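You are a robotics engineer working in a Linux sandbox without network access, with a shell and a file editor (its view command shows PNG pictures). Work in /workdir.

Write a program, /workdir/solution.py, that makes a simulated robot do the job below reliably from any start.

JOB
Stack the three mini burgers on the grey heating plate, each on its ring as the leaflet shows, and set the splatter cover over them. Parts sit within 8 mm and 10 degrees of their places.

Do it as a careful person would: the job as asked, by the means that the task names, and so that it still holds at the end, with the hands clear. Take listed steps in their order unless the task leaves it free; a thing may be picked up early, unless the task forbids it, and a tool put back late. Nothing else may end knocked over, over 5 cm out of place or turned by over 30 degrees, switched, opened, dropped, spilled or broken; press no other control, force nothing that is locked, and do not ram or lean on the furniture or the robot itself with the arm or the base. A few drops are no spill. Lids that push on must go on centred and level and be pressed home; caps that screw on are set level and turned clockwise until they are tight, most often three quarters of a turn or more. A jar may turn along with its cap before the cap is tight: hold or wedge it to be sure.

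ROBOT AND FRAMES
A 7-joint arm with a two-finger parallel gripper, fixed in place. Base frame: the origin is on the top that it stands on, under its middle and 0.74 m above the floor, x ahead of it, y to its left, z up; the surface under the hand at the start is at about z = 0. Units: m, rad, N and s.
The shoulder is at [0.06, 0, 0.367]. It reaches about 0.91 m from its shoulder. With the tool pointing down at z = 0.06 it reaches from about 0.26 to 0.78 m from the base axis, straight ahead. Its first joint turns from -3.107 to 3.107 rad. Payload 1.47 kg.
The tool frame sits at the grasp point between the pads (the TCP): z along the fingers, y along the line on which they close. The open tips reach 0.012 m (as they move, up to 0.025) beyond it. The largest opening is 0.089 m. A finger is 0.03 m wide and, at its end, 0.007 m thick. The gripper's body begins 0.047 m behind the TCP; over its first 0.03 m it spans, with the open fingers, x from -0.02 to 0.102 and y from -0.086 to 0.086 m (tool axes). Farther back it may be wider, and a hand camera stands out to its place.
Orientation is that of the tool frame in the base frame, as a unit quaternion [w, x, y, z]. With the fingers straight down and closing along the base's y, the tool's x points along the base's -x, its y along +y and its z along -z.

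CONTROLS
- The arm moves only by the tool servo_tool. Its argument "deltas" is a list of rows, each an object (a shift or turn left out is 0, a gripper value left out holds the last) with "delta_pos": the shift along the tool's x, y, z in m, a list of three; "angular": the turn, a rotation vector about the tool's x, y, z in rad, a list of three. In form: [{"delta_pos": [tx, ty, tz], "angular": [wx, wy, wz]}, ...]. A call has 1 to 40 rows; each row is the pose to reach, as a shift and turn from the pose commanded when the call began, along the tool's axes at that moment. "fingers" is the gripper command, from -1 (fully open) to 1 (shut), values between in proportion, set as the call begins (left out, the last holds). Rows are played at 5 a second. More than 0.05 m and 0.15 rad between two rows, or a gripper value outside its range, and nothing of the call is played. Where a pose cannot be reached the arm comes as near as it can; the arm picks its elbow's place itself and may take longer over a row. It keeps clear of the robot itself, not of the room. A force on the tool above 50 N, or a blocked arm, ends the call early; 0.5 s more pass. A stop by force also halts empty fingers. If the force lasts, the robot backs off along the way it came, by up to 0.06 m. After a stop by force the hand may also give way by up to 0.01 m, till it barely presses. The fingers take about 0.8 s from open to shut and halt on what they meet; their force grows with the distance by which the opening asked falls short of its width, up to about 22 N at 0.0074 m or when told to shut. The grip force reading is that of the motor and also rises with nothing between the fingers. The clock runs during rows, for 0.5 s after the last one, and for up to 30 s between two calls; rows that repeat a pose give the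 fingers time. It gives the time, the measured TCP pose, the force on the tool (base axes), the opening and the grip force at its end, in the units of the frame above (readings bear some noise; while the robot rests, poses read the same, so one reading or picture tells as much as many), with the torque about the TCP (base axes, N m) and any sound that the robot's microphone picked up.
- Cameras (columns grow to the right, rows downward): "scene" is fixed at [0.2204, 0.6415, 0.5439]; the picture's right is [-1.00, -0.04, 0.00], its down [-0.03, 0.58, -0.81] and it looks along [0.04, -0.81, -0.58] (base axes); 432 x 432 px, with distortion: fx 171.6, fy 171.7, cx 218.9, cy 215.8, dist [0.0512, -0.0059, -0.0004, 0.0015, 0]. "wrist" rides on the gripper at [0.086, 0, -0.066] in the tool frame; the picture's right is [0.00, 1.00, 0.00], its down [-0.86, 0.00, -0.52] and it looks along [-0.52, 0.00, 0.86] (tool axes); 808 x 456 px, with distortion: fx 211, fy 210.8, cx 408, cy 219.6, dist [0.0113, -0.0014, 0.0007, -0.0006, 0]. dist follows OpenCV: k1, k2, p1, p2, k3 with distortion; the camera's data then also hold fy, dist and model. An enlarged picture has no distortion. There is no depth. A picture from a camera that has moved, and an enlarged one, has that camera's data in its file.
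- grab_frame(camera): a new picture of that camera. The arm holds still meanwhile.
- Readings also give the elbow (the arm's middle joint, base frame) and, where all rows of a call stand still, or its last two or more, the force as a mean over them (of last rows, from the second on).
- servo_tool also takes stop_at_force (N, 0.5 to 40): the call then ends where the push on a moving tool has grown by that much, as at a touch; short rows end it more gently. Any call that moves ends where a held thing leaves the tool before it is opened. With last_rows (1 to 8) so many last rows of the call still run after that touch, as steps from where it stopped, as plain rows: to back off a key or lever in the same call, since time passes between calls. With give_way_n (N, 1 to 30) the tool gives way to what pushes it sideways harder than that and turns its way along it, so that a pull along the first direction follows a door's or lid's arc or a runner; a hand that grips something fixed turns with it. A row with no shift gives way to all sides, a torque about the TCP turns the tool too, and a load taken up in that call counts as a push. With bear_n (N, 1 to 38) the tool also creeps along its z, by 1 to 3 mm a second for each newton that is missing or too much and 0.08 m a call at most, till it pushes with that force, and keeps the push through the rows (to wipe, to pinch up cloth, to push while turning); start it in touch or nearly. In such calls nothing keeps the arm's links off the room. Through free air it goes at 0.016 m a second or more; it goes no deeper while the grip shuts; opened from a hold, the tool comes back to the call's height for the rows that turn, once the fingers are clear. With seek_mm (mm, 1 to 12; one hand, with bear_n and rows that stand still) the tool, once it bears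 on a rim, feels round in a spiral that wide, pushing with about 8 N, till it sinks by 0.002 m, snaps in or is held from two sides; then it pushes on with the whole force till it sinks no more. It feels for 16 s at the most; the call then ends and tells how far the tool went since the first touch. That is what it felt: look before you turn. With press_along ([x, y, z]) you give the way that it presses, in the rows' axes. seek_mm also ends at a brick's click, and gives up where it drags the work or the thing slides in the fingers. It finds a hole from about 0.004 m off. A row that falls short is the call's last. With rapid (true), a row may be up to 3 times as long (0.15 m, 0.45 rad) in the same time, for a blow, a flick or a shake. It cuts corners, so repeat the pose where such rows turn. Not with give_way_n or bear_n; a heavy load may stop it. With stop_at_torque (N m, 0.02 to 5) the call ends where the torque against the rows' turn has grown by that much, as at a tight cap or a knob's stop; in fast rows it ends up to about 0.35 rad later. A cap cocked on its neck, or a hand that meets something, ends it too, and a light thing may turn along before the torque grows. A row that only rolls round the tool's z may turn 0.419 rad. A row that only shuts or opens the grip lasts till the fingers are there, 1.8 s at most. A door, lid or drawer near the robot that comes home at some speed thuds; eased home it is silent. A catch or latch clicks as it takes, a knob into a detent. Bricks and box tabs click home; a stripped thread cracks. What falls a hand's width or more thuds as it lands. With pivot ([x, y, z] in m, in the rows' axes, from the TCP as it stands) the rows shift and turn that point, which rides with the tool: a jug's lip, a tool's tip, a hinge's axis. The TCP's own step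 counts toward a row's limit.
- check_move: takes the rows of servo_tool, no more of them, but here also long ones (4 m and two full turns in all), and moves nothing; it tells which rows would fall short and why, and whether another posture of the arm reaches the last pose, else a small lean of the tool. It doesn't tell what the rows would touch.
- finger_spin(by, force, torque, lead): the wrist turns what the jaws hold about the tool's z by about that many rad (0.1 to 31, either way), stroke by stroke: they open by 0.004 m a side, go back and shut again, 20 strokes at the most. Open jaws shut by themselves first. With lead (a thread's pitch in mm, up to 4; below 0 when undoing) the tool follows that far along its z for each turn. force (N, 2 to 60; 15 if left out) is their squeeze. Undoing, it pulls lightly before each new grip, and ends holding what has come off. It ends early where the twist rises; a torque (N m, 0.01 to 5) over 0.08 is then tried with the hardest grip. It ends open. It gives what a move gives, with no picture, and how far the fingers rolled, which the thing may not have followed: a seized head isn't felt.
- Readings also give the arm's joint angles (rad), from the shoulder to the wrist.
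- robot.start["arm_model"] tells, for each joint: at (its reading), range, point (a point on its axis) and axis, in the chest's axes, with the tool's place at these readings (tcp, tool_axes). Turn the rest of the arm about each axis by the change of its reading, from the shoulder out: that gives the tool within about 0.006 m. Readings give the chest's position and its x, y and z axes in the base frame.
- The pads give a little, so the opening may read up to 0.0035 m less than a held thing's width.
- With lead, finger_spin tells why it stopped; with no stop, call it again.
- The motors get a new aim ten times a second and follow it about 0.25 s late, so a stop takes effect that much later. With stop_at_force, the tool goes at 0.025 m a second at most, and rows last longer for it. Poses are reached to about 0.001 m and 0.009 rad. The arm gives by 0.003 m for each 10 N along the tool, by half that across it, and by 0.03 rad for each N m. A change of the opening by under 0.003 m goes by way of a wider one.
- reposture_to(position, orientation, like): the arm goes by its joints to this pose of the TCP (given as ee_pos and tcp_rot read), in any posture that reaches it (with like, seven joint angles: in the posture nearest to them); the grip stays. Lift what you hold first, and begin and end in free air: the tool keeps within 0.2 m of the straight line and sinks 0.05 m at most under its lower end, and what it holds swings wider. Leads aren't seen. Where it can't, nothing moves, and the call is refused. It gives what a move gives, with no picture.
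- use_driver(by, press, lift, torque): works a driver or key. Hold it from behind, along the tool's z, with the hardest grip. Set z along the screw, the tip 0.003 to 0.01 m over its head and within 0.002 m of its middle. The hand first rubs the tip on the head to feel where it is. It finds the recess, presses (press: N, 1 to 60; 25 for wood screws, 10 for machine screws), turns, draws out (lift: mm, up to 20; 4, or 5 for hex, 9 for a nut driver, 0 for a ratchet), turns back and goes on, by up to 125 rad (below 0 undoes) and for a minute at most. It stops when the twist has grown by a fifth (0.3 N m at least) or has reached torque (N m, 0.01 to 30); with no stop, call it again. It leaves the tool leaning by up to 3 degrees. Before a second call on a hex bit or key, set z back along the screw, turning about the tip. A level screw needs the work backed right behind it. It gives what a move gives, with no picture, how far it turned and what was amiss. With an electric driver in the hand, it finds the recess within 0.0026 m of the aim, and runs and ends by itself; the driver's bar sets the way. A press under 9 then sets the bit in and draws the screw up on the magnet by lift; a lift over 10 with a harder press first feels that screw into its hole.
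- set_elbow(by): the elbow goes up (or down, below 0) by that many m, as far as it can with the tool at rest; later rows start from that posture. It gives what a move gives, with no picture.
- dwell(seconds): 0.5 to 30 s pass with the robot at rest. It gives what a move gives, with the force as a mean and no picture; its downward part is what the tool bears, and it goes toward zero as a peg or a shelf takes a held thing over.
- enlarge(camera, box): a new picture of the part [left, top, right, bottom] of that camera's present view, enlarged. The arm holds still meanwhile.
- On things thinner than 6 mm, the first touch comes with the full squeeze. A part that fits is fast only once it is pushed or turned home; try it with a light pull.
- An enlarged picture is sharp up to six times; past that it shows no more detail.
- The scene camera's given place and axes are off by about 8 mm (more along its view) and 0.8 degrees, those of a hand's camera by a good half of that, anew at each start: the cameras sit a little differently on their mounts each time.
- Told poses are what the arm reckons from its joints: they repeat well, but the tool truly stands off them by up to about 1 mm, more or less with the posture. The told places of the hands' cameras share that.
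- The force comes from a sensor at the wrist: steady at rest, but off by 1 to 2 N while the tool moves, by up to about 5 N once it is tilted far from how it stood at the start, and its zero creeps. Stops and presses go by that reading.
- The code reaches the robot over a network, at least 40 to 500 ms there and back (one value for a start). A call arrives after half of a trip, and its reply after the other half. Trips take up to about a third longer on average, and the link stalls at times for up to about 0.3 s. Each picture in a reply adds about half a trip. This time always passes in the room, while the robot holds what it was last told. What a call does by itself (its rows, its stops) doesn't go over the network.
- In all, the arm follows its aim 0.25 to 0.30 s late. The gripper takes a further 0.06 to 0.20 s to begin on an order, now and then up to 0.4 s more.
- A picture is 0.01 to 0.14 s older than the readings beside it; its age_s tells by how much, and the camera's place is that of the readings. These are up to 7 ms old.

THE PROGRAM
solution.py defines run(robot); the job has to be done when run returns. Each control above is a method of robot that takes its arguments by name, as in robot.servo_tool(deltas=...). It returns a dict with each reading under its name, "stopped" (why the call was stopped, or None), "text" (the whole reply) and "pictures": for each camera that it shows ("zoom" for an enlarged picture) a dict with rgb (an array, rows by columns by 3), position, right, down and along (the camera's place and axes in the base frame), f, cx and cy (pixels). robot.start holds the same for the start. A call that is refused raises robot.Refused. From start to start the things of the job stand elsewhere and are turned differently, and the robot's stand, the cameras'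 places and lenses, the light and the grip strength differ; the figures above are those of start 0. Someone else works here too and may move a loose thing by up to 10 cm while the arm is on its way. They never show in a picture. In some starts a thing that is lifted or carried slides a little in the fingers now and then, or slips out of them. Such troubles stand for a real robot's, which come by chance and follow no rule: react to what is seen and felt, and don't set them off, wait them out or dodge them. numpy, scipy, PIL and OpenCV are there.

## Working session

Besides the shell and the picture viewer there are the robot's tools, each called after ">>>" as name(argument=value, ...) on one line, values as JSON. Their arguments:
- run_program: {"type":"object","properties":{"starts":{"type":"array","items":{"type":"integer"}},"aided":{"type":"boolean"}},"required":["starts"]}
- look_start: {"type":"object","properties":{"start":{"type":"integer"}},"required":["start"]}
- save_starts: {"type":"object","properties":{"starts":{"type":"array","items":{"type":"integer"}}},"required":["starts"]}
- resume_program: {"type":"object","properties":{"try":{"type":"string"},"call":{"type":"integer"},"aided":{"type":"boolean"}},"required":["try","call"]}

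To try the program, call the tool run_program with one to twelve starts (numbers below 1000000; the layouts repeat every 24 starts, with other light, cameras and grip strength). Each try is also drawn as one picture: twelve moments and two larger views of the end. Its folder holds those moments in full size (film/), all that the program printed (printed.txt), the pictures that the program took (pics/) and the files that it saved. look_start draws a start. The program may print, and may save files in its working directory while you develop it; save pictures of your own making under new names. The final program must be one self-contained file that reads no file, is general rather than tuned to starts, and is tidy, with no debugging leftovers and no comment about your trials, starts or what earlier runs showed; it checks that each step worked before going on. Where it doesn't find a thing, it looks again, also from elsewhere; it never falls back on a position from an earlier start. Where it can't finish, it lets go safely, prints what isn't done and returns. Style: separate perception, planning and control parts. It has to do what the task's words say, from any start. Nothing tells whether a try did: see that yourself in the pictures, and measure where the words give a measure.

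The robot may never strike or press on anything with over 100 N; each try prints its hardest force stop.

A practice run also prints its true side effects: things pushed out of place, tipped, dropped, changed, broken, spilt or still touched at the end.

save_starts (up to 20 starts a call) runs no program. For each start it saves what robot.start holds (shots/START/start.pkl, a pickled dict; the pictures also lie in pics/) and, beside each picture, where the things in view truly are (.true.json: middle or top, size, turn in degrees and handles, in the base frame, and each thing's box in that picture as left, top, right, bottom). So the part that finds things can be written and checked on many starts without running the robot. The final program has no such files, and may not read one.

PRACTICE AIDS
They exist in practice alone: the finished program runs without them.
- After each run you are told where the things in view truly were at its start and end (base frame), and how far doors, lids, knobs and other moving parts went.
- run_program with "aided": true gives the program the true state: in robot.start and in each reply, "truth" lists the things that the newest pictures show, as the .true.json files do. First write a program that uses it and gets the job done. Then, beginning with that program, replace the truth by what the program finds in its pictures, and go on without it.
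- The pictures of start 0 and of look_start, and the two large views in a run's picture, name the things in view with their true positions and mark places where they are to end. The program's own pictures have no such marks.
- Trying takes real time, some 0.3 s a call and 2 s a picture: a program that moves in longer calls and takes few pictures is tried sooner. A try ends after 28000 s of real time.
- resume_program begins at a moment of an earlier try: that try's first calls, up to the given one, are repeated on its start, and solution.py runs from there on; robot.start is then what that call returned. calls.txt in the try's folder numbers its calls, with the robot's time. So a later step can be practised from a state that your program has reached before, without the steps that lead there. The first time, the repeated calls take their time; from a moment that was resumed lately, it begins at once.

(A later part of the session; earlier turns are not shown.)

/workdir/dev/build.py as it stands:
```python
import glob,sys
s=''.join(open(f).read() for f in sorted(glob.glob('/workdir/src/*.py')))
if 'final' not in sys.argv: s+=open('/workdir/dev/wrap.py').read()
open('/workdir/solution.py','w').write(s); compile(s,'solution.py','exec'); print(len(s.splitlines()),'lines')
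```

```bash
cd /workdir && cat src/c_view.py src/d_fit.py
```

```text
# =============================================================================
# Perception: colours and views
# =============================================================================

# A tone is (log red/green, log green/blue, log green), each less that of the table's green.
# A row holds a mean tone, its three spreads, and how the two hues drift with the brightness.
SHADES = (
    ("table", 0.00, 0.00, -0.05, 0.02, 0.03, 0.25, 0.00, -0.10),
    ("veiled table", 0.04, -0.09, -0.10, 0.015, 0.025, 0.15, 0.00, 0.00),
    ("grey", 0.10, -0.19, -0.40, 0.015, 0.03, 0.25, 0.00, 0.00),
    ("white", 0.14, -0.11, 0.25, 0.02, 0.03, 0.30, -0.02, -0.07),
    ("wood", 0.34, 0.12, -0.25, 0.035, 0.06, 0.22, 0.00, -0.10),
    ("crumb", 0.19, 0.08, 0.30, 0.025, 0.03, 0.22, 0.00, -0.12),
    ("crumb", 0.24, 0.21, -0.40, 0.02, 0.03, 0.20, 0.00, -0.12),
    ("crust", 0.46, 0.31, -0.20, 0.06, 0.12, 0.20, 0.00, -0.30),
    ("crust", 0.34, 0.48, -0.55, 0.05, 0.10, 0.25, 0.00, -0.20),
    ("breading", 0.55, 0.55, -0.25, 0.025, 0.06, 0.30, 0.00, -0.25),
    ("beef", 0.38, 0.03, -0.80, 0.06, 0.09, 0.30, -0.10, -0.20),
    ("batter", 0.29, 0.42, 0.00, 0.025, 0.07, 0.20, -0.03, -0.30),
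    ("cheese", 0.42, 1.10, 0.00, 0.04, 0.22, 0.25, 0.00, 0.00),
    ("tomato", 0.99, 0.28, -0.70, 0.09, 0.08, 0.25, -0.10, -0.10),
    ("red", 1.07, -0.02, -0.87, 0.10, 0.06, 0.25, -0.10, 0.00),
    ("black", 0.10, -0.05, -1.70, 0.05, 0.10, 0.35, 0.00, 0.00),
)
SHADE_NAMES = np.array([row[0] for row in SHADES])
SHADE_DATA = np.array([row[1:] for row in SHADES], np.float32)


def raw_tones(rgb):
    red, green, blue = np.moveaxis(np.log(rgb + 4), -1, 0)
    return np.stack([red - green, green - blue, green], -1)


def shade_odds(tones):
    """How likely each row of SHADES is for each tone."""
    offset = tones[..., None, :] - SHADE_DATA[:, :3]
    offset[..., :2] -= offset[..., 2:] * SHADE_DATA[:, 6:]
    spread = SHADE_DATA[:, 3:6]
    odds = (1 + ((offset / spread) ** 2).sum(-1) / 6) ** -4.5 / spread.prod(-1)
    return odds / (odds.sum(-1, keepdims=True) + 0.02)


def share_of(odds, colours):
    return odds[..., np.isin(SHADE_NAMES, colours)].sum(-1)


class Camera:
    """What is learnt about the hand camera: its true mount and its picture of the table's green."""

    def __init__(self):
        self.mount, self.calibrated = np.eye(4), False
        self.table_tone = np.zeros(3, np.float32)

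    def balance(self, views):
        tones = raw_tones(np.vstack([view.rgb[::4, ::4].reshape(-1, 3) for view in views]))
        green = (tones[:, 0] - 0.45 * tones[:, 1] < -0.085) & (tones[:, 2] > 3.7)
        if green.sum() < 500:
            raise Trouble("the table does not show in the pictures")
        self.table_tone = np.median(tones[green], axis=0)


class View:
    """One picture of the hand camera, undistorted, with the hand's state at that moment."""

    def __init__(self, camera, picture, tool, opening):
        self.camera, self.tool, self.opening = camera, tool, opening
        self.focus = np.array([picture["f"], picture.get("fy", picture["f"])])
        self.middle = np.array([picture["cx"], picture["cy"]]) - 0.5
        axes = np.c_[picture["right"], picture["down"], picture["along"]]
        self.told = make_pose(picture["position"], turn_of(axes))
        lens = np.r_[np.c_[np.diag(self.focus), self.middle], [(0, 0, 1)]]
        distortion = np.array(picture.get("dist", [0.0] * 5), float)
        rgb = np.asarray(picture["rgb"], np.float32)
        self.rgb = cv2.GaussianBlur(cv2.undistort(rgb, lens, distortion), (0, 0), 0.7)
        self.frame = cv2.undistort(np.ones_like(rgb[..., 0]), lens, distortion)

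    @property
    def pose(self):
        return self.told @ self.camera.mount

    def project(self, points):
        """The pixels of points and their depths. What lies behind the camera lands far outside."""
        local = transform(inverse(self.pose), points)
        depth = np.maximum(local[..., 2], 1e-3)
        return local[..., :2] / depth[..., None] * self.focus + self.middle, depth

    def colours_at(self, pixels):
        return sample(self.rgb, pixels)

    def tones_of(self, colours):
        return raw_tones(colours) - self.camera.table_tone

    def shows(self, pixels, fingers=True, screens=()):
        """Which pixels lie in the picture and are hidden neither by the hand nor by the screens."""
        hidden = [transform(self.tool, lattice((0.0, 0.034), (-0.055, 0.055), (PALM, PALM - 0.02)))]
        if fingers:
            hidden += [transform(self.tool, piece) for piece in finger_pieces(self.opening)]
        mask = self.frame.copy()
        for points in hidden + list(screens):
            corners = np.clip(self.project(points)[0], -1e4, 1e4).astype(np.int32)
            cv2.fillConvexPoly(mask, cv2.convexHull(corners), 0)
        return sample(cv2.erode(mask, np.ones((7, 7)), borderValue=0), pixels) > 0.99


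def sample(image, pixels):
    """The image's values at these pixels, which come as a table of rows."""
    return cv2.remap(image, np.clip(pixels, -9, 9999).astype(np.float32), None, cv2.INTER_LINEAR)


def finger_pieces(opening):
    """The corners of the fingers' convex pieces in the tool frame."""
    sections = finger_sections(opening)
    return [np.vstack([lattice((-0.016, 0.016), (side * inner, side * outer), [z])
                       for z, inner, outer in pair])
            for side in (-1, 1) for pair in zip(sections, sections[1:])]


# =============================================================================
# Perception: fitting outlines
# =============================================================================

STRIDE = 0.5        # pixels between the samples on a search line
TONE_STEPS = (0.04, 0.06, 0.15)


@dataclass
class Edges:
    """Points on a model, and where a view shows them along their search lines."""
    view: View
    points: np.ndarray
    pixels: np.ndarray
    normals: np.ndarray
    noise: np.ndarray
    sought: int

    def errors(self, pose):
        seen = self.view.project(transform(pose, self.points))[0]
        return ((seen - self.pixels) * self.normals).sum(1) / self.noise


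@dataclass
class Fit:
    pose: np.ndarray
    support: float      # the share of the outline in sight that lies on a fitting edge
    sight: float        # the share of the outline that is in sight
    cost: float


def silhouette(view, kind, pose, count):
    """Evenly spread points on the outline that a view has of a thing, and their outward normals."""
    pixels = view.project(transform(pose, kind.outline))[0]
    loop = cv2.convexHull(pixels.astype(np.float32), returnPoints=False).ravel()
    corners = kind.outline[np.r_[loop, loop[0]]]
    sides = np.diff(pixels[np.r_[loop, loop[0]]], axis=0)
    ends = np.r_[0, np.cumsum(np.linalg.norm(np.diff(corners, axis=0), axis=1))]
    along = (np.arange(count) + 0.5) / count * ends[-1]
    points = np.stack([np.interp(along, ends, axis) for axis in corners.T], -1)
    sides = sides[np.searchsorted(ends, along) - 1]
    return points, sides[:, ::-1] * (1, -1) / np.linalg.norm(sides, axis=1)[:, None]


def line_colours(view, pixels, normals, offsets):
    """The colours along the search lines, each the mean of three lines side by side."""
    lines = pixels[:, None] + offsets[:, None] * normals[:, None]
    across = (normals[:, ::-1] * (1, -1))[:, None]
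    return sum(view.colours_at(lines + step * across) for step in (-1, 0, 1)) / 3


def common_shift(scores, offsets, normals, reach):
    """How far each line's edge lies out under the one shift of the picture that scores best."""
    steps = np.linspace(-reach, reach, 21)
    shifts = lattice(steps, steps, [0])[:, :2]
    outs = shifts[np.linalg.norm(shifts, axis=1) <= reach] @ normals.T
    columns = np.rint((outs - offsets[0]) / STRIDE).astype(int)
    return outs[scores[np.arange(len(normals)), columns].sum(1).argmax()]


def find_edges(view, kind, pose, reach, count, screens):
    """Searches across a thing's expected outline for where its colours end."""
    points, normals = silhouette(view, kind, pose, count)
    pixels, depth = view.project(transform(pose, points))
    between_fingers = abs(transform(inverse(view.tool), transform(pose, points))[:, 1]).max() \
        < view.opening / 2 + 0.006
    clear = view.shows(pixels[None], not between_fingers, screens)[0]
    points, normals, pixels, depth = points[clear], normals[clear], pixels[clear], depth[clear]
    if len(points) < 6:
        return Edges(view, points[:0], pixels[:0], normals[:0], depth[:0], 0)
    scale = view.focus[0] / np.median(depth)
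    reach, band = max(2.0, reach * scale), int(max(2.5, 0.003 * scale) / STRIDE)
    half = int(reach / STRIDE) + band + 3
    offsets = np.arange(-half, half + 1) * STRIDE
    colours = line_colours(view, pixels, normals, offsets)
    tones = view.tones_of(colours)
    share = cv2.blur(share_of(shade_odds(tones), kind.colours), (band, 1))
    inside, outside = np.roll(share, band // 2 + 2, 1), np.roll(share, -(band // 2 + 2), 1)
    contrast = np.linalg.norm((np.roll(tones, 2, 1) - np.roll(tones, -2, 1)) / TONE_STEPS, axis=2)
    scores = np.clip(inside - outside + inside * contrast / (contrast + 2), 0, None)
    scores[:, np.abs(offsets) > reach] = 0
    expected = common_shift(scores, offsets, normals, reach)
    best = (scores / (1 + ((offsets - expected[:, None]) / (0.6 * reach)) ** 2)).argmax(1)
    found = offsets[best]
    change = np.linalg.norm(np.gradient(colours, axis=1), axis=2)
    for _ in range(3):
        weights = (change * np.exp(-((offsets - found[:, None]) / 2.0) ** 2)) ** 2 + 1e-9
        found = weights @ offsets / weights.sum(1)
    good = scores[np.arange(len(best)), best] > 0.4
    noise = 0.3 + 0.0003 * view.focus[0] / depth
    return Edges(view, points[good], (pixels + found[:, None] * normals)[good], normals[good],
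                 noise[good], len(points))


def soften(errors):
    """Residuals that give far outliers little say, and a row of like edges less than its count."""
    return 0.5 * np.arcsinh(errors)


def fit_outline(views, kind, guess, spread, reach=0.008, screens=()):
    """The pose near a guess at which a thing's outline fits the views best.

    spread tells how far the guess may be off, along and about its own axes.
    """
    count = 64 if kind in PARTS or kind is KNOB else 160
    spread, step = np.array(spread), np.zeros(6)

    def pose_at(step):
        return guess @ make_pose(step[:3] * spread[:3], step[3:] * spread[3:])

    def errors(step):
        pose = pose_at(step)
        return np.concatenate([each.errors(pose) for each in edges])

    for narrowing in (1, 0.6, 0.3):
        edges = [find_edges(view, kind, pose_at(step), max(0.002, reach * narrowing), count, screens)
                 for view in views]
        step = least_squares(lambda step: np.r_[soften(errors(step)), step], step,
                             method="lm", diff_step=None, xtol=1e-3, ftol=1e-3).x
    left = errors(step)
    sought = max(1, sum(each.sought for each in edges))
    misfit = np.minimum(left ** 2, 6).sum() + 6 * (sought - len(left))
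    return Fit(pose_at(step), float((np.abs(left) < 2).sum() / sought), sought / count / len(views),
               float(misfit / sought * 20 + step @ step))


def find_rings(view, plate, reach):
    """Searches across the plate's rings for their pale lines."""
    unit = np.tile(circle(1.0), (len(RING_PLACES), 1))
    points = unit * RING_RADIUS + np.repeat(RING_PLACES, len(unit) // 3)[:, None] * (1, 0, 0)
    points[:, 2] = PLATE_FLOOR
    pixels, depth = view.project(transform(plate, points))
    outward = view.project(transform(plate, points + reach * unit))[0] - pixels
    tangents = view.project(transform(plate, points + 1e-4 * np.cross(unit, (0, 0, 1))))[0] - pixels
    normals = tangents[:, ::-1] * (1, -1) / (np.linalg.norm(tangents, axis=1)[:, None] + 1e-9)
    offsets = np.linspace(-1, 1, 41)
    colours = view.colours_at(pixels[:, None] + offsets[:, None] * outward[:, None])
    light = colours.mean(2)
    ground, peak = np.maximum(light[:, 0], light[:, -1]), light.max(1)
    weights = np.clip(light - (ground + peak)[:, None] / 2, 1e-9, None)
    found = pixels + (weights @ offsets / weights.sum(1))[:, None] * outward
    on_plate = share_of(shade_odds(view.tones_of(colours[:, [0, -1]])), PLATE.colours).min(1) > 0.3
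    clear = view.shows(pixels[None])[0]
    good = clear & on_plate & (peak > 1.25 * ground)
    return Edges(view, points[good], found[good], normals[good], np.full(good.sum(), 0.25),
                 int(clear.sum()))


def fit_plate(views, guess, calibrate):
    """The plate's pose from its rings and outline; with calibrate, also the camera's true mount."""
    camera = views[0].camera
    spread = np.array([0.02, 0.02, 0.1] + ([0.005] * 3 + [0.008] * 3 if calibrate else []))
    step = np.zeros(len(spread))

    def apply(step):
        x, y, yaw, *mount = step * spread
        if calibrate:
            camera.mount = make_pose(mount[:3], mount[3:])
        return guess @ level_pose(x, y, 0, yaw)

    def residuals(step):
        pose = apply(step)
        return np.concatenate([soften(each.errors(pose)) for each in rings]
                              + [0.4 * soften(each.errors(pose)) for each in outlines] + [step])

    for reach in (0.02, 0.012, 0.008, 0.005, 0.004, 0.003):
        pose = apply(step)
        rings = [find_rings(view, pose, reach) for view in views if reach < 0.01]
        outlines = [find_edges(view, PLATE, pose, reach, 160, ()) for view in views]
        step = least_squares(residuals, step, method="lm", xtol=1e-4, ftol=1e-4).x
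    pose = apply(step)
    left = np.concatenate([each.errors(pose) for each in outlines])
    sought = max(1, sum(each.sought for each in outlines))
    return Fit(pose, float((np.abs(left) < 3).sum() / sought), sought / 160 / len(views), 0.0)


def read_dots(views, plate):
    """The plate's pose with x running from the ring with one dot to the ring with three."""
    def lightness(end, side):
        dots = lattice(end * RING_PLACES[-1] + np.array([-DOT_PITCH, DOT_PITCH]),
                       [side * DOT_SIDE], [PLATE.height])
        values = []
        for view in views:
            pixels = view.project(transform(plate, dots))[0][None]
            tones = view.tones_of(view.colours_at(pixels))[view.shows(pixels)]
            values += list(share_of(shade_odds(tones), ("white",)) * (tones[:, 2] > -0.4))
        return np.mean(values) if values else 0.0

    ahead, behind = (max(lightness(end, side) for side in (-1, 1)) for end in (1, -1))
    if abs(ahead - behind) < 0.25:
        raise Trouble("the plate's dots cannot be read")
    return plate if ahead > behind else plate @ level_pose(0, 0, 0, np.pi)
```

```bash
cd /workdir && cat src/e_search.py src/f_scene.py
```

```text
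# =============================================================================
# Perception: finding things
# =============================================================================

CELL = 0.004
CELLS = np.stack(np.meshgrid(np.arange(-0.3, 1.0, CELL), np.arange(-0.96, 0.96, CELL), [0.0],
                             indexing="ij"), -1)[:, :, 0]
FLAT = (0.01, 0.01, 0.0003, 0.002, 0.002, 0.1)      # the spread of a thing that stands level


class Chart:
    """The shades on a level plane, as the views show them together."""

    def __init__(self, views, z, screens=()):
        points = CELLS + (0, 0, z)
        total = np.zeros(points.shape[:2] + (len(SHADES),), np.float32)
        weight = np.full(points.shape[:2], 1e-3, np.float32)
        for view in views:
            pixels = view.project(points)[0]
            shown = view.shows(pixels, screens=screens)
            rays = view.pose[:3, 3] - points[shown]
            trust = (rays[:, 2] / np.linalg.norm(rays, axis=1)) ** 4 / (rays ** 2).sum(1)
            total[shown] += shade_odds(view.tones_of(view.colours_at(pixels)[shown])) * trust[:, None]
            weight[shown] += trust
        self.odds = total / weight[..., None]
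        self.seen = weight > 0.02

    def share(self, *colours):
        return share_of(self.odds, colours)

    def table(self):
        """The cells on the table: those within the hull of its green."""
        green = cv2.erode((self.share("table") > 0.5).astype(np.uint8), np.ones((7, 7)))
        cells = np.zeros_like(green)
        if green.any():
            cv2.fillConvexPoly(cells, cv2.convexHull(cv2.findNonZero(green)), 1)
        return cells > 0


def stencil(size, yaw=0.0):
    """The (x, y) of a square of cells about a middle, in axes turned by yaw."""
    steps = np.arange(-int(size / CELL), int(size / CELL) + 1) * CELL
    grid = lattice(steps, steps, [0]).reshape(len(steps), len(steps), 3)
    return transform(level_pose(0, 0, 0, -yaw), grid)[..., :2]


def response(shares, inner, outer):
    """By how much the shares under the inner stencil exceed those under the outer, for each cell."""
    kernel = inner / inner.sum() - outer / outer.sum()
    return cv2.filter2D(shares.astype(np.float32), -1, kernel.astype(np.float32),
                        borderType=cv2.BORDER_CONSTANT)


def best_match(shares, allowed, yaws, pattern):
    """The level pose and the score of the best match of a pattern, which makes stencils for a yaw."""
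    best = (-1.0, None)
    for yaw in yaws:
        scores = np.where(allowed, response(shares, *pattern(yaw)), -1)
        cell = np.unravel_index(scores.argmax(), scores.shape)
        if scores[cell] > best[0]:
            best = (scores[cell], level_pose(*CELLS[cell], yaw))
    return best[::-1]


def find_slab(chart, kind, allowed):
    """The rough pose of a flat rectangular thing, or None."""
    def pattern(yaw):
        distance = plan_distance(stencil(0.21, yaw), *kind.boxes[0][3:5])
        return distance < 0, (distance > 0.004) & (distance < 0.024)

    pose, score = best_match(chart.share(*kind.colours) * allowed, allowed,
                             np.radians(np.arange(0, 180, 3)), pattern)
    return pose if score > 0.3 else None


def find_leaflet(chart, allowed):
    """The rough pose of the leaflet, from the straight foot at which the table's green ends."""
    def pattern(yaw):
        x, y = np.moveaxis(stencil(0.26, yaw), -1, 0)
        paper = (np.abs(x) < LEAFLET.width / 2) & (y > 0) & (y < 0.05)
        return paper, ~paper & (np.abs(x) < LEAFLET.width / 2 + 0.04) & (y > -0.025) & (y < 0.05)

    paper = chart.share("white", "crumb", "grey") * allowed
    pose, score = best_match(paper, allowed, np.radians(np.arange(-180, 1, 3)), pattern)
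    return pose if score > 0.2 else None


def find_cover(views, allowed, screens):
    """The rough pose of the clear cover: its red knob, then the turn of the veil about it."""
    distance = np.linalg.norm(stencil(0.04), axis=-1)
    knob, score = best_match(Chart(views, KNOB_FOOT + 0.015, screens).share(*KNOB.colours), allowed,
                             [0], lambda _: (distance < 0.012, (distance > 0.026) & (distance < 0.036)))
    if score < 0.3:
        return None
    knob = fit_outline(views, KNOB, shifted(knob, (0, 0, KNOB_FOOT)), FLAT, screens=screens).pose

    def pattern(yaw):
        distance = plan_distance(stencil(0.18, yaw), *COVER.boxes[0][3:5])
        return distance < 0, (distance > 0.004) & (distance < 0.03)

    at_knob = np.abs(CELLS - knob[:3, 3])[..., :2].max(-1) <= CELL / 2
    veil = Chart(views, KNOB_FOOT / 2, screens).share(*COVER.colours)
    turned, _ = best_match(veil, at_knob, np.radians(np.arange(0, 180, 2)), pattern)
    return level_pose(*knob[:2, 3], 0, yaw_of(turned))


def find_parts(chart, allowed):
    """Where the chart shows parts, best first, as (score, kind, rough pose)."""
    distance = np.linalg.norm(stencil(0.05), axis=-1)
    around = (distance > 0.036) & (distance < 0.046)
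    peaks = []
    for kind in PARTS:
        inner = (distance < 0.024) & (distance > (0.014 if kind is ONION else -1))
        scores = np.where(allowed, response(chart.share(*kind.colours), inner, around), 0)
        tops = (scores > 0.2) & (scores == cv2.dilate(scores, np.ones((9, 9))))
        peaks += [(float(scores[tuple(cell)]), kind, level_pose(*CELLS[tuple(cell)]))
                  for cell in np.argwhere(tops)]
    found = []
    for peak in sorted(peaks, key=lambda peak: -peak[0]):
        if all(ground_distance(peak[2], other[2]) > 0.035 for other in found):
            found.append(peak)
    return found


# =============================================================================
# Perception: the scene
# =============================================================================

ROUGH = (0.01, 0.01, 0.006, 0.12, 0.12, 0.3)        # spreads of a part's pose, as for FLAT
LEANING = (0.004, 0.004, 0.0007, 0.035, 0.035, 0.1)
ANYWHERE = (0.01, 0.01, 0.02, 0.3, 0.3, 0.3)
IN_HAND = (0.004, 0.0007, 0.003, 0.03, 0.08, 0.03)
STANDING = (0.01, 0.01, 0.0005, 0.002, 0.002, 0.1)  # spreads of the cover's pose
HANGING = (0.002, 0.002, 0.002, 0.01, 0.01, 0.1)
FOUND = 0.45                                        # the least support of a fit that counts


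class Scene:
    """What is known of the things on the table."""

    def __init__(self):
        self.stand = Thing(STAND, np.eye(4))
        self.plate = self.cover = self.leaflet = self.table = None
        self.boards, self.loose = [], []
        self.stacks = [[] for _ in RECIPES]

    def things(self, but=None):
        known = [self.stand, self.plate, self.cover, self.leaflet, *self.boards, *self.loose,
                 *(part for stack in self.stacks for part in stack)]
        return [thing for thing in known if thing is not None and thing is not but]

    def screens(self):
        """The corners of the tall things that hide others."""
        return [transform(thing.pose, thing.kind.outline)
                for thing in (self.stand, self.leaflet) if thing is not None]

    def clearance(self, points, but=None, radii=0.0):
        """How near these points, or balls round them, come to the table or to a thing."""
        least = np.min(points[:, 2] - radii)
        for thing in self.things(but):
            near = np.linalg.norm(points[:, :2] - thing.pose[:2, 3], axis=1) - radii
            if near.min() < thing.kind.extent + min(least, 0.03):
                least = min(least, np.min(thing.distance(points) - radii))
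        return float(least)

    def ground(self, points, but=None):
        """The height of whatever lies under these points."""
        return np.max([thing.heights(points) for thing in self.things(but)
                       if thing not in (self.stand, self.leaflet)], axis=0)

    def next_place(self, ring):
        """The pose for the next part on a ring."""
        height = PLATE_FLOOR + sum(part.kind.height for part in self.stacks[ring])
        return self.plate.pose @ make_pose((RING_PLACES[ring], 0, height))

    def lies_on_plate(self, part):
        foot = transform(part.pose, circle(part.kind.width / 2 + 0.004))
        return bool(self.plate.heights(foot).any())

    def move_plate(self, pose):
        """Takes note of a new pose of the plate, with the burgers on it."""
        change = pose @ inverse(self.plate.pose)
        for thing in [self.plate] + [part for stack in self.stacks for part in stack]:
            thing.pose = change @ thing.pose


def open_table(scene, chart):
    """The cells of the table that are not under the robot's stand."""
    return chart.table() & (scene.stand.distance(CELLS) > 0)


def sight_plate(scene, views):
    """The plate's rough pose."""
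    chart = Chart(views, PLATE_FLOOR, scene.screens())
    pose = find_slab(chart, PLATE, open_table(scene, chart))
    if pose is None:
        raise Trouble("the heating plate is not in sight")
    return pose


def read_furniture(scene, views):
    """Finds the table, the boards, the leaflet and the cover."""
    scene.leaflet = None
    chart = Chart(views, 0.006, scene.screens())
    scene.table, scene.boards = open_table(scene, chart), []
    for kind in (BUN_BOARD, FILLING_BOARD):
        pose = find_slab(chart, kind, scene.table)
        if pose is None:
            raise Trouble(f"the {kind.name} is not in sight")
        if kind is FILLING_BOARD:
            pose = turn_to_rail(chart, pose, scene)
        pose = fit_outline(views, kind, pose, FLAT, 0.012, scene.screens()).pose
        scene.boards.append(Thing(kind, level_pose(*pose[:2, 3], 0, yaw_of(pose))))
    bare = scene.table & np.all([thing.distance(CELLS) > 0.01
                                 for thing in [scene.plate] + scene.boards], axis=0)
    pose = find_leaflet(Chart(views, 0.0, scene.screens()), bare)
    if pose is None:
        raise Trouble("the leaflet is not in sight")
    scene.leaflet = Thing(LEAFLET, pose)


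def turn_to_rail(chart, pose, scene):
    """The filling board's pose, turned by quarters till its rail lies under the cheddar."""
    cheese = CELLS[(chart.share(*CHEDDAR.colours) > 0.5) & scene.table]

    def on_rail(pose):
        local = transform(inverse(pose), cheese)[:, :2] - (0, RAIL_PLACE)
        return (plan_distance(local, 0.26, CHEDDAR.width) < 0).sum()

    return max((pose @ level_pose(0, 0, 0, quarter * np.pi / 2) for quarter in range(4)), key=on_rail)


def read_cover(scene, views):
    pose = find_cover(views, scene.table, scene.screens())
    if pose is None:
        raise Trouble("the splatter cover is not in sight")
    scene.cover = Thing(COVER, pose)


def sight_parts(scene, views, z=0.018):
    """The parts that these views show, but for those in the burgers, best first."""
    parts = []
    for score, kind, pose in find_parts(Chart(views, z, scene.screens()), scene.table):
        stacked = any(stack[-1].kind is kind and ground_distance(stack[-1].pose, pose) < 0.045
                      for stack in scene.stacks if stack)
        if score > 0.3 and not stacked:
            parts.append(Thing(kind, shifted(pose, (0, 0, z - kind.height * 0.7))))
    return parts


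def read_parts(scene, views):
    """Lists the loose parts. Tells whether all that the burgers still need are among them."""
    wanted = Counter(kind for recipe, stack in zip(RECIPES, scene.stacks)
                     for kind in recipe[len(stack):])
    scene.loose = []
    for z in (0.018, 0.045, 0.075):
        for part in sight_parts(scene, views, z) if +wanted else ():
            known = any(ground_distance(part.pose, other.pose) < 0.03 for other in scene.loose)
            if wanted[part.kind] > 0 and not known and refit(scene, part, best_views(scene, views, part)):
                wanted[part.kind] -= 1
                scene.loose.append(part)
    return not +wanted


def follow_parts(scene, view):
    """Takes note of loose parts that a view shows at a new place."""
    for seen in sight_parts(scene, [view]):
        alike = sorted((part for part in scene.loose if part.kind is seen.kind),
                       key=lambda part: ground_distance(part.pose, seen.pose))
        if not alike or ground_distance(seen.pose, view.tool) > 0.25 \
                or ground_distance(alike[0].pose, seen.pose) < 0.008:
            continue
        if not refit(scene, seen, [view], but=alike[0], least=0.65):
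            continue
        for part in alike:
            distance = ground_distance(part.pose, seen.pose)
            if distance < 0.02 or distance < 0.2 and is_gone(scene, part, view):
                part.pose = seen.pose
                break


def is_gone(scene, part, view):
    """Whether a view shows a part's place without the part's colours."""
    points = transform(part.pose, circle(0.019, part.kind.height * 0.8))
    pixels = view.project(points)[0][None]
    shown = view.shows(pixels, screens=scene.screens())
    share = share_of(shade_odds(view.tones_of(view.colours_at(pixels))), part.kind.colours)
    return shown.mean() > 0.3 and share[shown].mean() < 0.3


def best_views(scene, views, thing, count=3):
    """The views that show a thing whole and from nearest above."""
    def quality(view):
        rim = view.project(transform(thing.pose, circle(0.03, 0.01)))[0]
        ray = view.pose[:3, 3] - thing.pose[:3, 3]
        return view.shows(rim[None], screens=scene.screens()).mean() ** 4 * ray[2] / (ray @ ray)

    return sorted(views, key=quality, reverse=True)[:count]


def rest_poses(scene, part, pose, but):
    """The ways in which a part near this pose can rest on what lies under it."""
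    radius = part.kind.width / 2
    foot = np.vstack([circle(radius), circle(radius * 0.7, count=32), circle(radius * 0.3, count=12)])
    steps = np.linspace(-0.5, 0.5, 41)
    slopes = lattice(steps, steps, [0])
    shifts = np.vstack([np.zeros(3), circle(0.003, count=6), circle(0.006, count=8)])
    middle = transform(pose, (0, 0, part.kind.height / 2))
    rests = []
    for heights in scene.ground(middle + shifts[:, None] + foot, but):
        levels = (heights - slopes @ foot.T).max(1)
        best = (levels + 0.002 * np.linalg.norm(slopes, axis=1)).argmin()
        if all(abs(levels[best] - z) > 0.002 or np.linalg.norm(slopes[best] - slope) > 0.08
               for z, slope in rests):
            rests.append((levels[best], slopes[best]))
    poses = []
    for z, slope in rests:
        tilt = make_pose(turn=np.cross(slope, (0, 0, 1)))
        foot_middle = middle - tilt[:3, 2] * part.kind.height / 2
        poses.append(shifted(tilt @ level_pose(0, 0, 0, yaw_of(pose)), (*foot_middle[:2], z)))
    return poses


def refit(scene, part, views, but=None, least=FOUND):
    """Corrects the pose of a part that lies within about a centimetre of it. Tells if it is there."""
    def fit(guess, spread, reach):
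        return fit_outline(views, part.kind, guess, spread, reach, scene.screens())

    turns = np.radians((0, 30, 60) if part.kind.square else (0,))
    rough = min((fit(part.pose @ level_pose(0, 0, 0, turn), ROUGH, 0.012) for turn in turns),
                key=lambda each: each.cost)
    best = min((fit(pose, LEANING if tilt_of(pose) > 0.01 else FLAT, 0.005)
                for pose in rest_poses(scene, part, rough.pose, but or part)),
               key=lambda each: each.cost)
    if len(views) > 1 and best.support < 0.7:
        free = fit(rough.pose, ANYWHERE, 0.008)
        if free.support > max(0.7, best.support + 0.2):
            best = free
    if best.support < least or best.sight < 0.2:
        return False
    part.pose = best.pose
    return True


def locate_held(scene, view, kind, in_hand):
    """The pose of a held thing in the tool frame, or None if the fingers are empty."""
    if kind is COVER:
        fit = locate_cover(scene, [view], view.tool @ in_hand, HANGING)
    else:
        # The spreads are meant along the tool's axes, so the part's frame is turned to match them.
        turn = yaw_of(inverse(in_hand))
        turn = level_pose(0, 0, 0, turn - wrap(turn, np.pi / 2) * kind.square)
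        in_hand = in_hand @ turn
        fit = fit_outline([view], kind, view.tool @ in_hand, IN_HAND, 0.008)
    if fit is None or fit.support < FOUND and kind is not COVER:
        return None
    return inverse(view.tool) @ fit.pose


def locate_cover(scene, views, guess, spread):
    """The cover's fit: its knob tells where it is, its faint outline how it is turned."""
    to_knob = make_pose((0, 0, KNOB_FOOT))
    knob = fit_outline(views, KNOB, guess @ to_knob, spread, 0.008, scene.screens())
    if knob.support < FOUND:
        return None
    about_knob = (0.0005, 0.0005, 0.0005, spread[3], spread[4], 0.05)
    return fit_outline(views, COVER, knob.pose @ inverse(to_knob), about_knob, 0.008, scene.screens())
```

```bash
cd /workdir && python dev/build.py && ls runs
```

```text
1729 lines
002_start1
004_start0
005_start0
006_start0
007_start0
008_start0
009_start0
009_start10
009_start13
009_start17
009_start2
009_start20
009_start22
009_start7
```

>>> run_program(starts=[3], aided=true)

```text
start 3: the program ran to its end; ended at 981 s after 517 calls; force stops 0; side effects: none; picture: runs/010_start3/film.png
truly, at the start (base frame, m): heating plate middle [0.275, 0.061, 0.007], turned -94.0 degrees; mini bun base middle [0.234, 0.286, 0.018], turned -90.0 degrees; mini patty middle [0.442, -0.446, 0.006], turned 70.0 degrees; cheddar square middle [0.414, -0.358, 0.02], turned -90.0 degrees; tomato slice middle [0.531, -0.373, 0.005], turned 64.0 degrees; mini bun top middle [0.467, 0.299, 0.012], turned -132.0 degrees; mini bun base middle [0.557, 0.425, 0.008], turned -82.0 degrees; mini patty middle [0.061, -0.27, 0.006], turned -156.0 degrees; cheddar square middle [0.414, -0.27, 0.02], turned -90.0 degrees; mini patty middle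 [0.191, -0.182, 0.014], turned 128.0 degrees; mini bun top middle [0.266, 0.061, 0.018], turned -79.0 degrees; mini bun base middle [0.241, 0.572, 0.008], turned 127.0 degrees; chicken fillet middle [0.55, -0.166, 0.008], turned -124.0 degrees; onion ring middle [0.316, -0.299, 0.016], turned 39.0 degrees; cheddar square middle [0.414, -0.182, 0.02], turned -90.0 degrees; mini bun top middle [0.362, 0.585, 0.012], turned 21.0 degrees
truly, at the end (base frame, m): heating plate middle [0.275, 0.061, 0.007], turned -94.0 degrees; mini patty middle [0.278, 0.063, 0.044], turned 142.0 degrees; cheddar square middle [0.273, -0.025, 0.051], turned -4.0 degrees; tomato slice middle [0.528, -0.375, 0.005], turned 64.0 degrees; mini bun top middle [0.467, 0.299, 0.012], turned -132.0 degrees; mini patty middle [0.279, 0.147, 0.028], turned -33.0 degrees; cheddar square middle [0.283, 0.147, 0.036], turned -4.0 degrees; mini bun top middle [0.149, 0.339, 0.012], turned -163.0 degrees; mini bun base middle [0.253, -0.024, 0.014], turned 179.0 degrees; chicken fillet middle [0.27, -0.025, 0.029], turned 89.0 degrees; mini bun top middle [0.362, 0.585, 0.012], turned 21.0 degrees; splatter cover middle [0.438, 0.074, 0.051], turned -102.0 degrees; fillings board middle [0.328, -0.27, 0.009], turned -90.0 degrees
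short 0.0
short 0.0
Trouble: the bun base is not in the hand.
short 0.0
short 0.0
short 0.0
short 0.0
Trouble: the chicken fillet is not in the hand.
Trouble: the chicken fillet is not in the hand.
Trouble: the chicken fillet is not in the hand.
Trouble: the chicken fillet is not in the hand.
Trouble: the chicken fillet is not where it was.
Trouble: the chicken fillet is not in the hand.
Trouble: no part for the next step can be found or gripped.
short 0.0
short 0.0
Trouble: the onion ring is not in the hand.
short 0.0
Trouble: the cheddar square is not in the hand.
short 0.0
short 0.0
short 0.0
short 0.0
short 0.0
Trouble: the tomato slice is not in the hand.
Trouble: the tomato slice is not in the hand.
Trouble: the tomato slice is not in the hand.
Trouble: the tomato slice is not in the hand.
Not done: burger 1 lacks tomato slice, bun top
Not done: burger 2 lacks bun top
Not done: burger 3 lacks bun top
Not done: the cover is not in its place.
```

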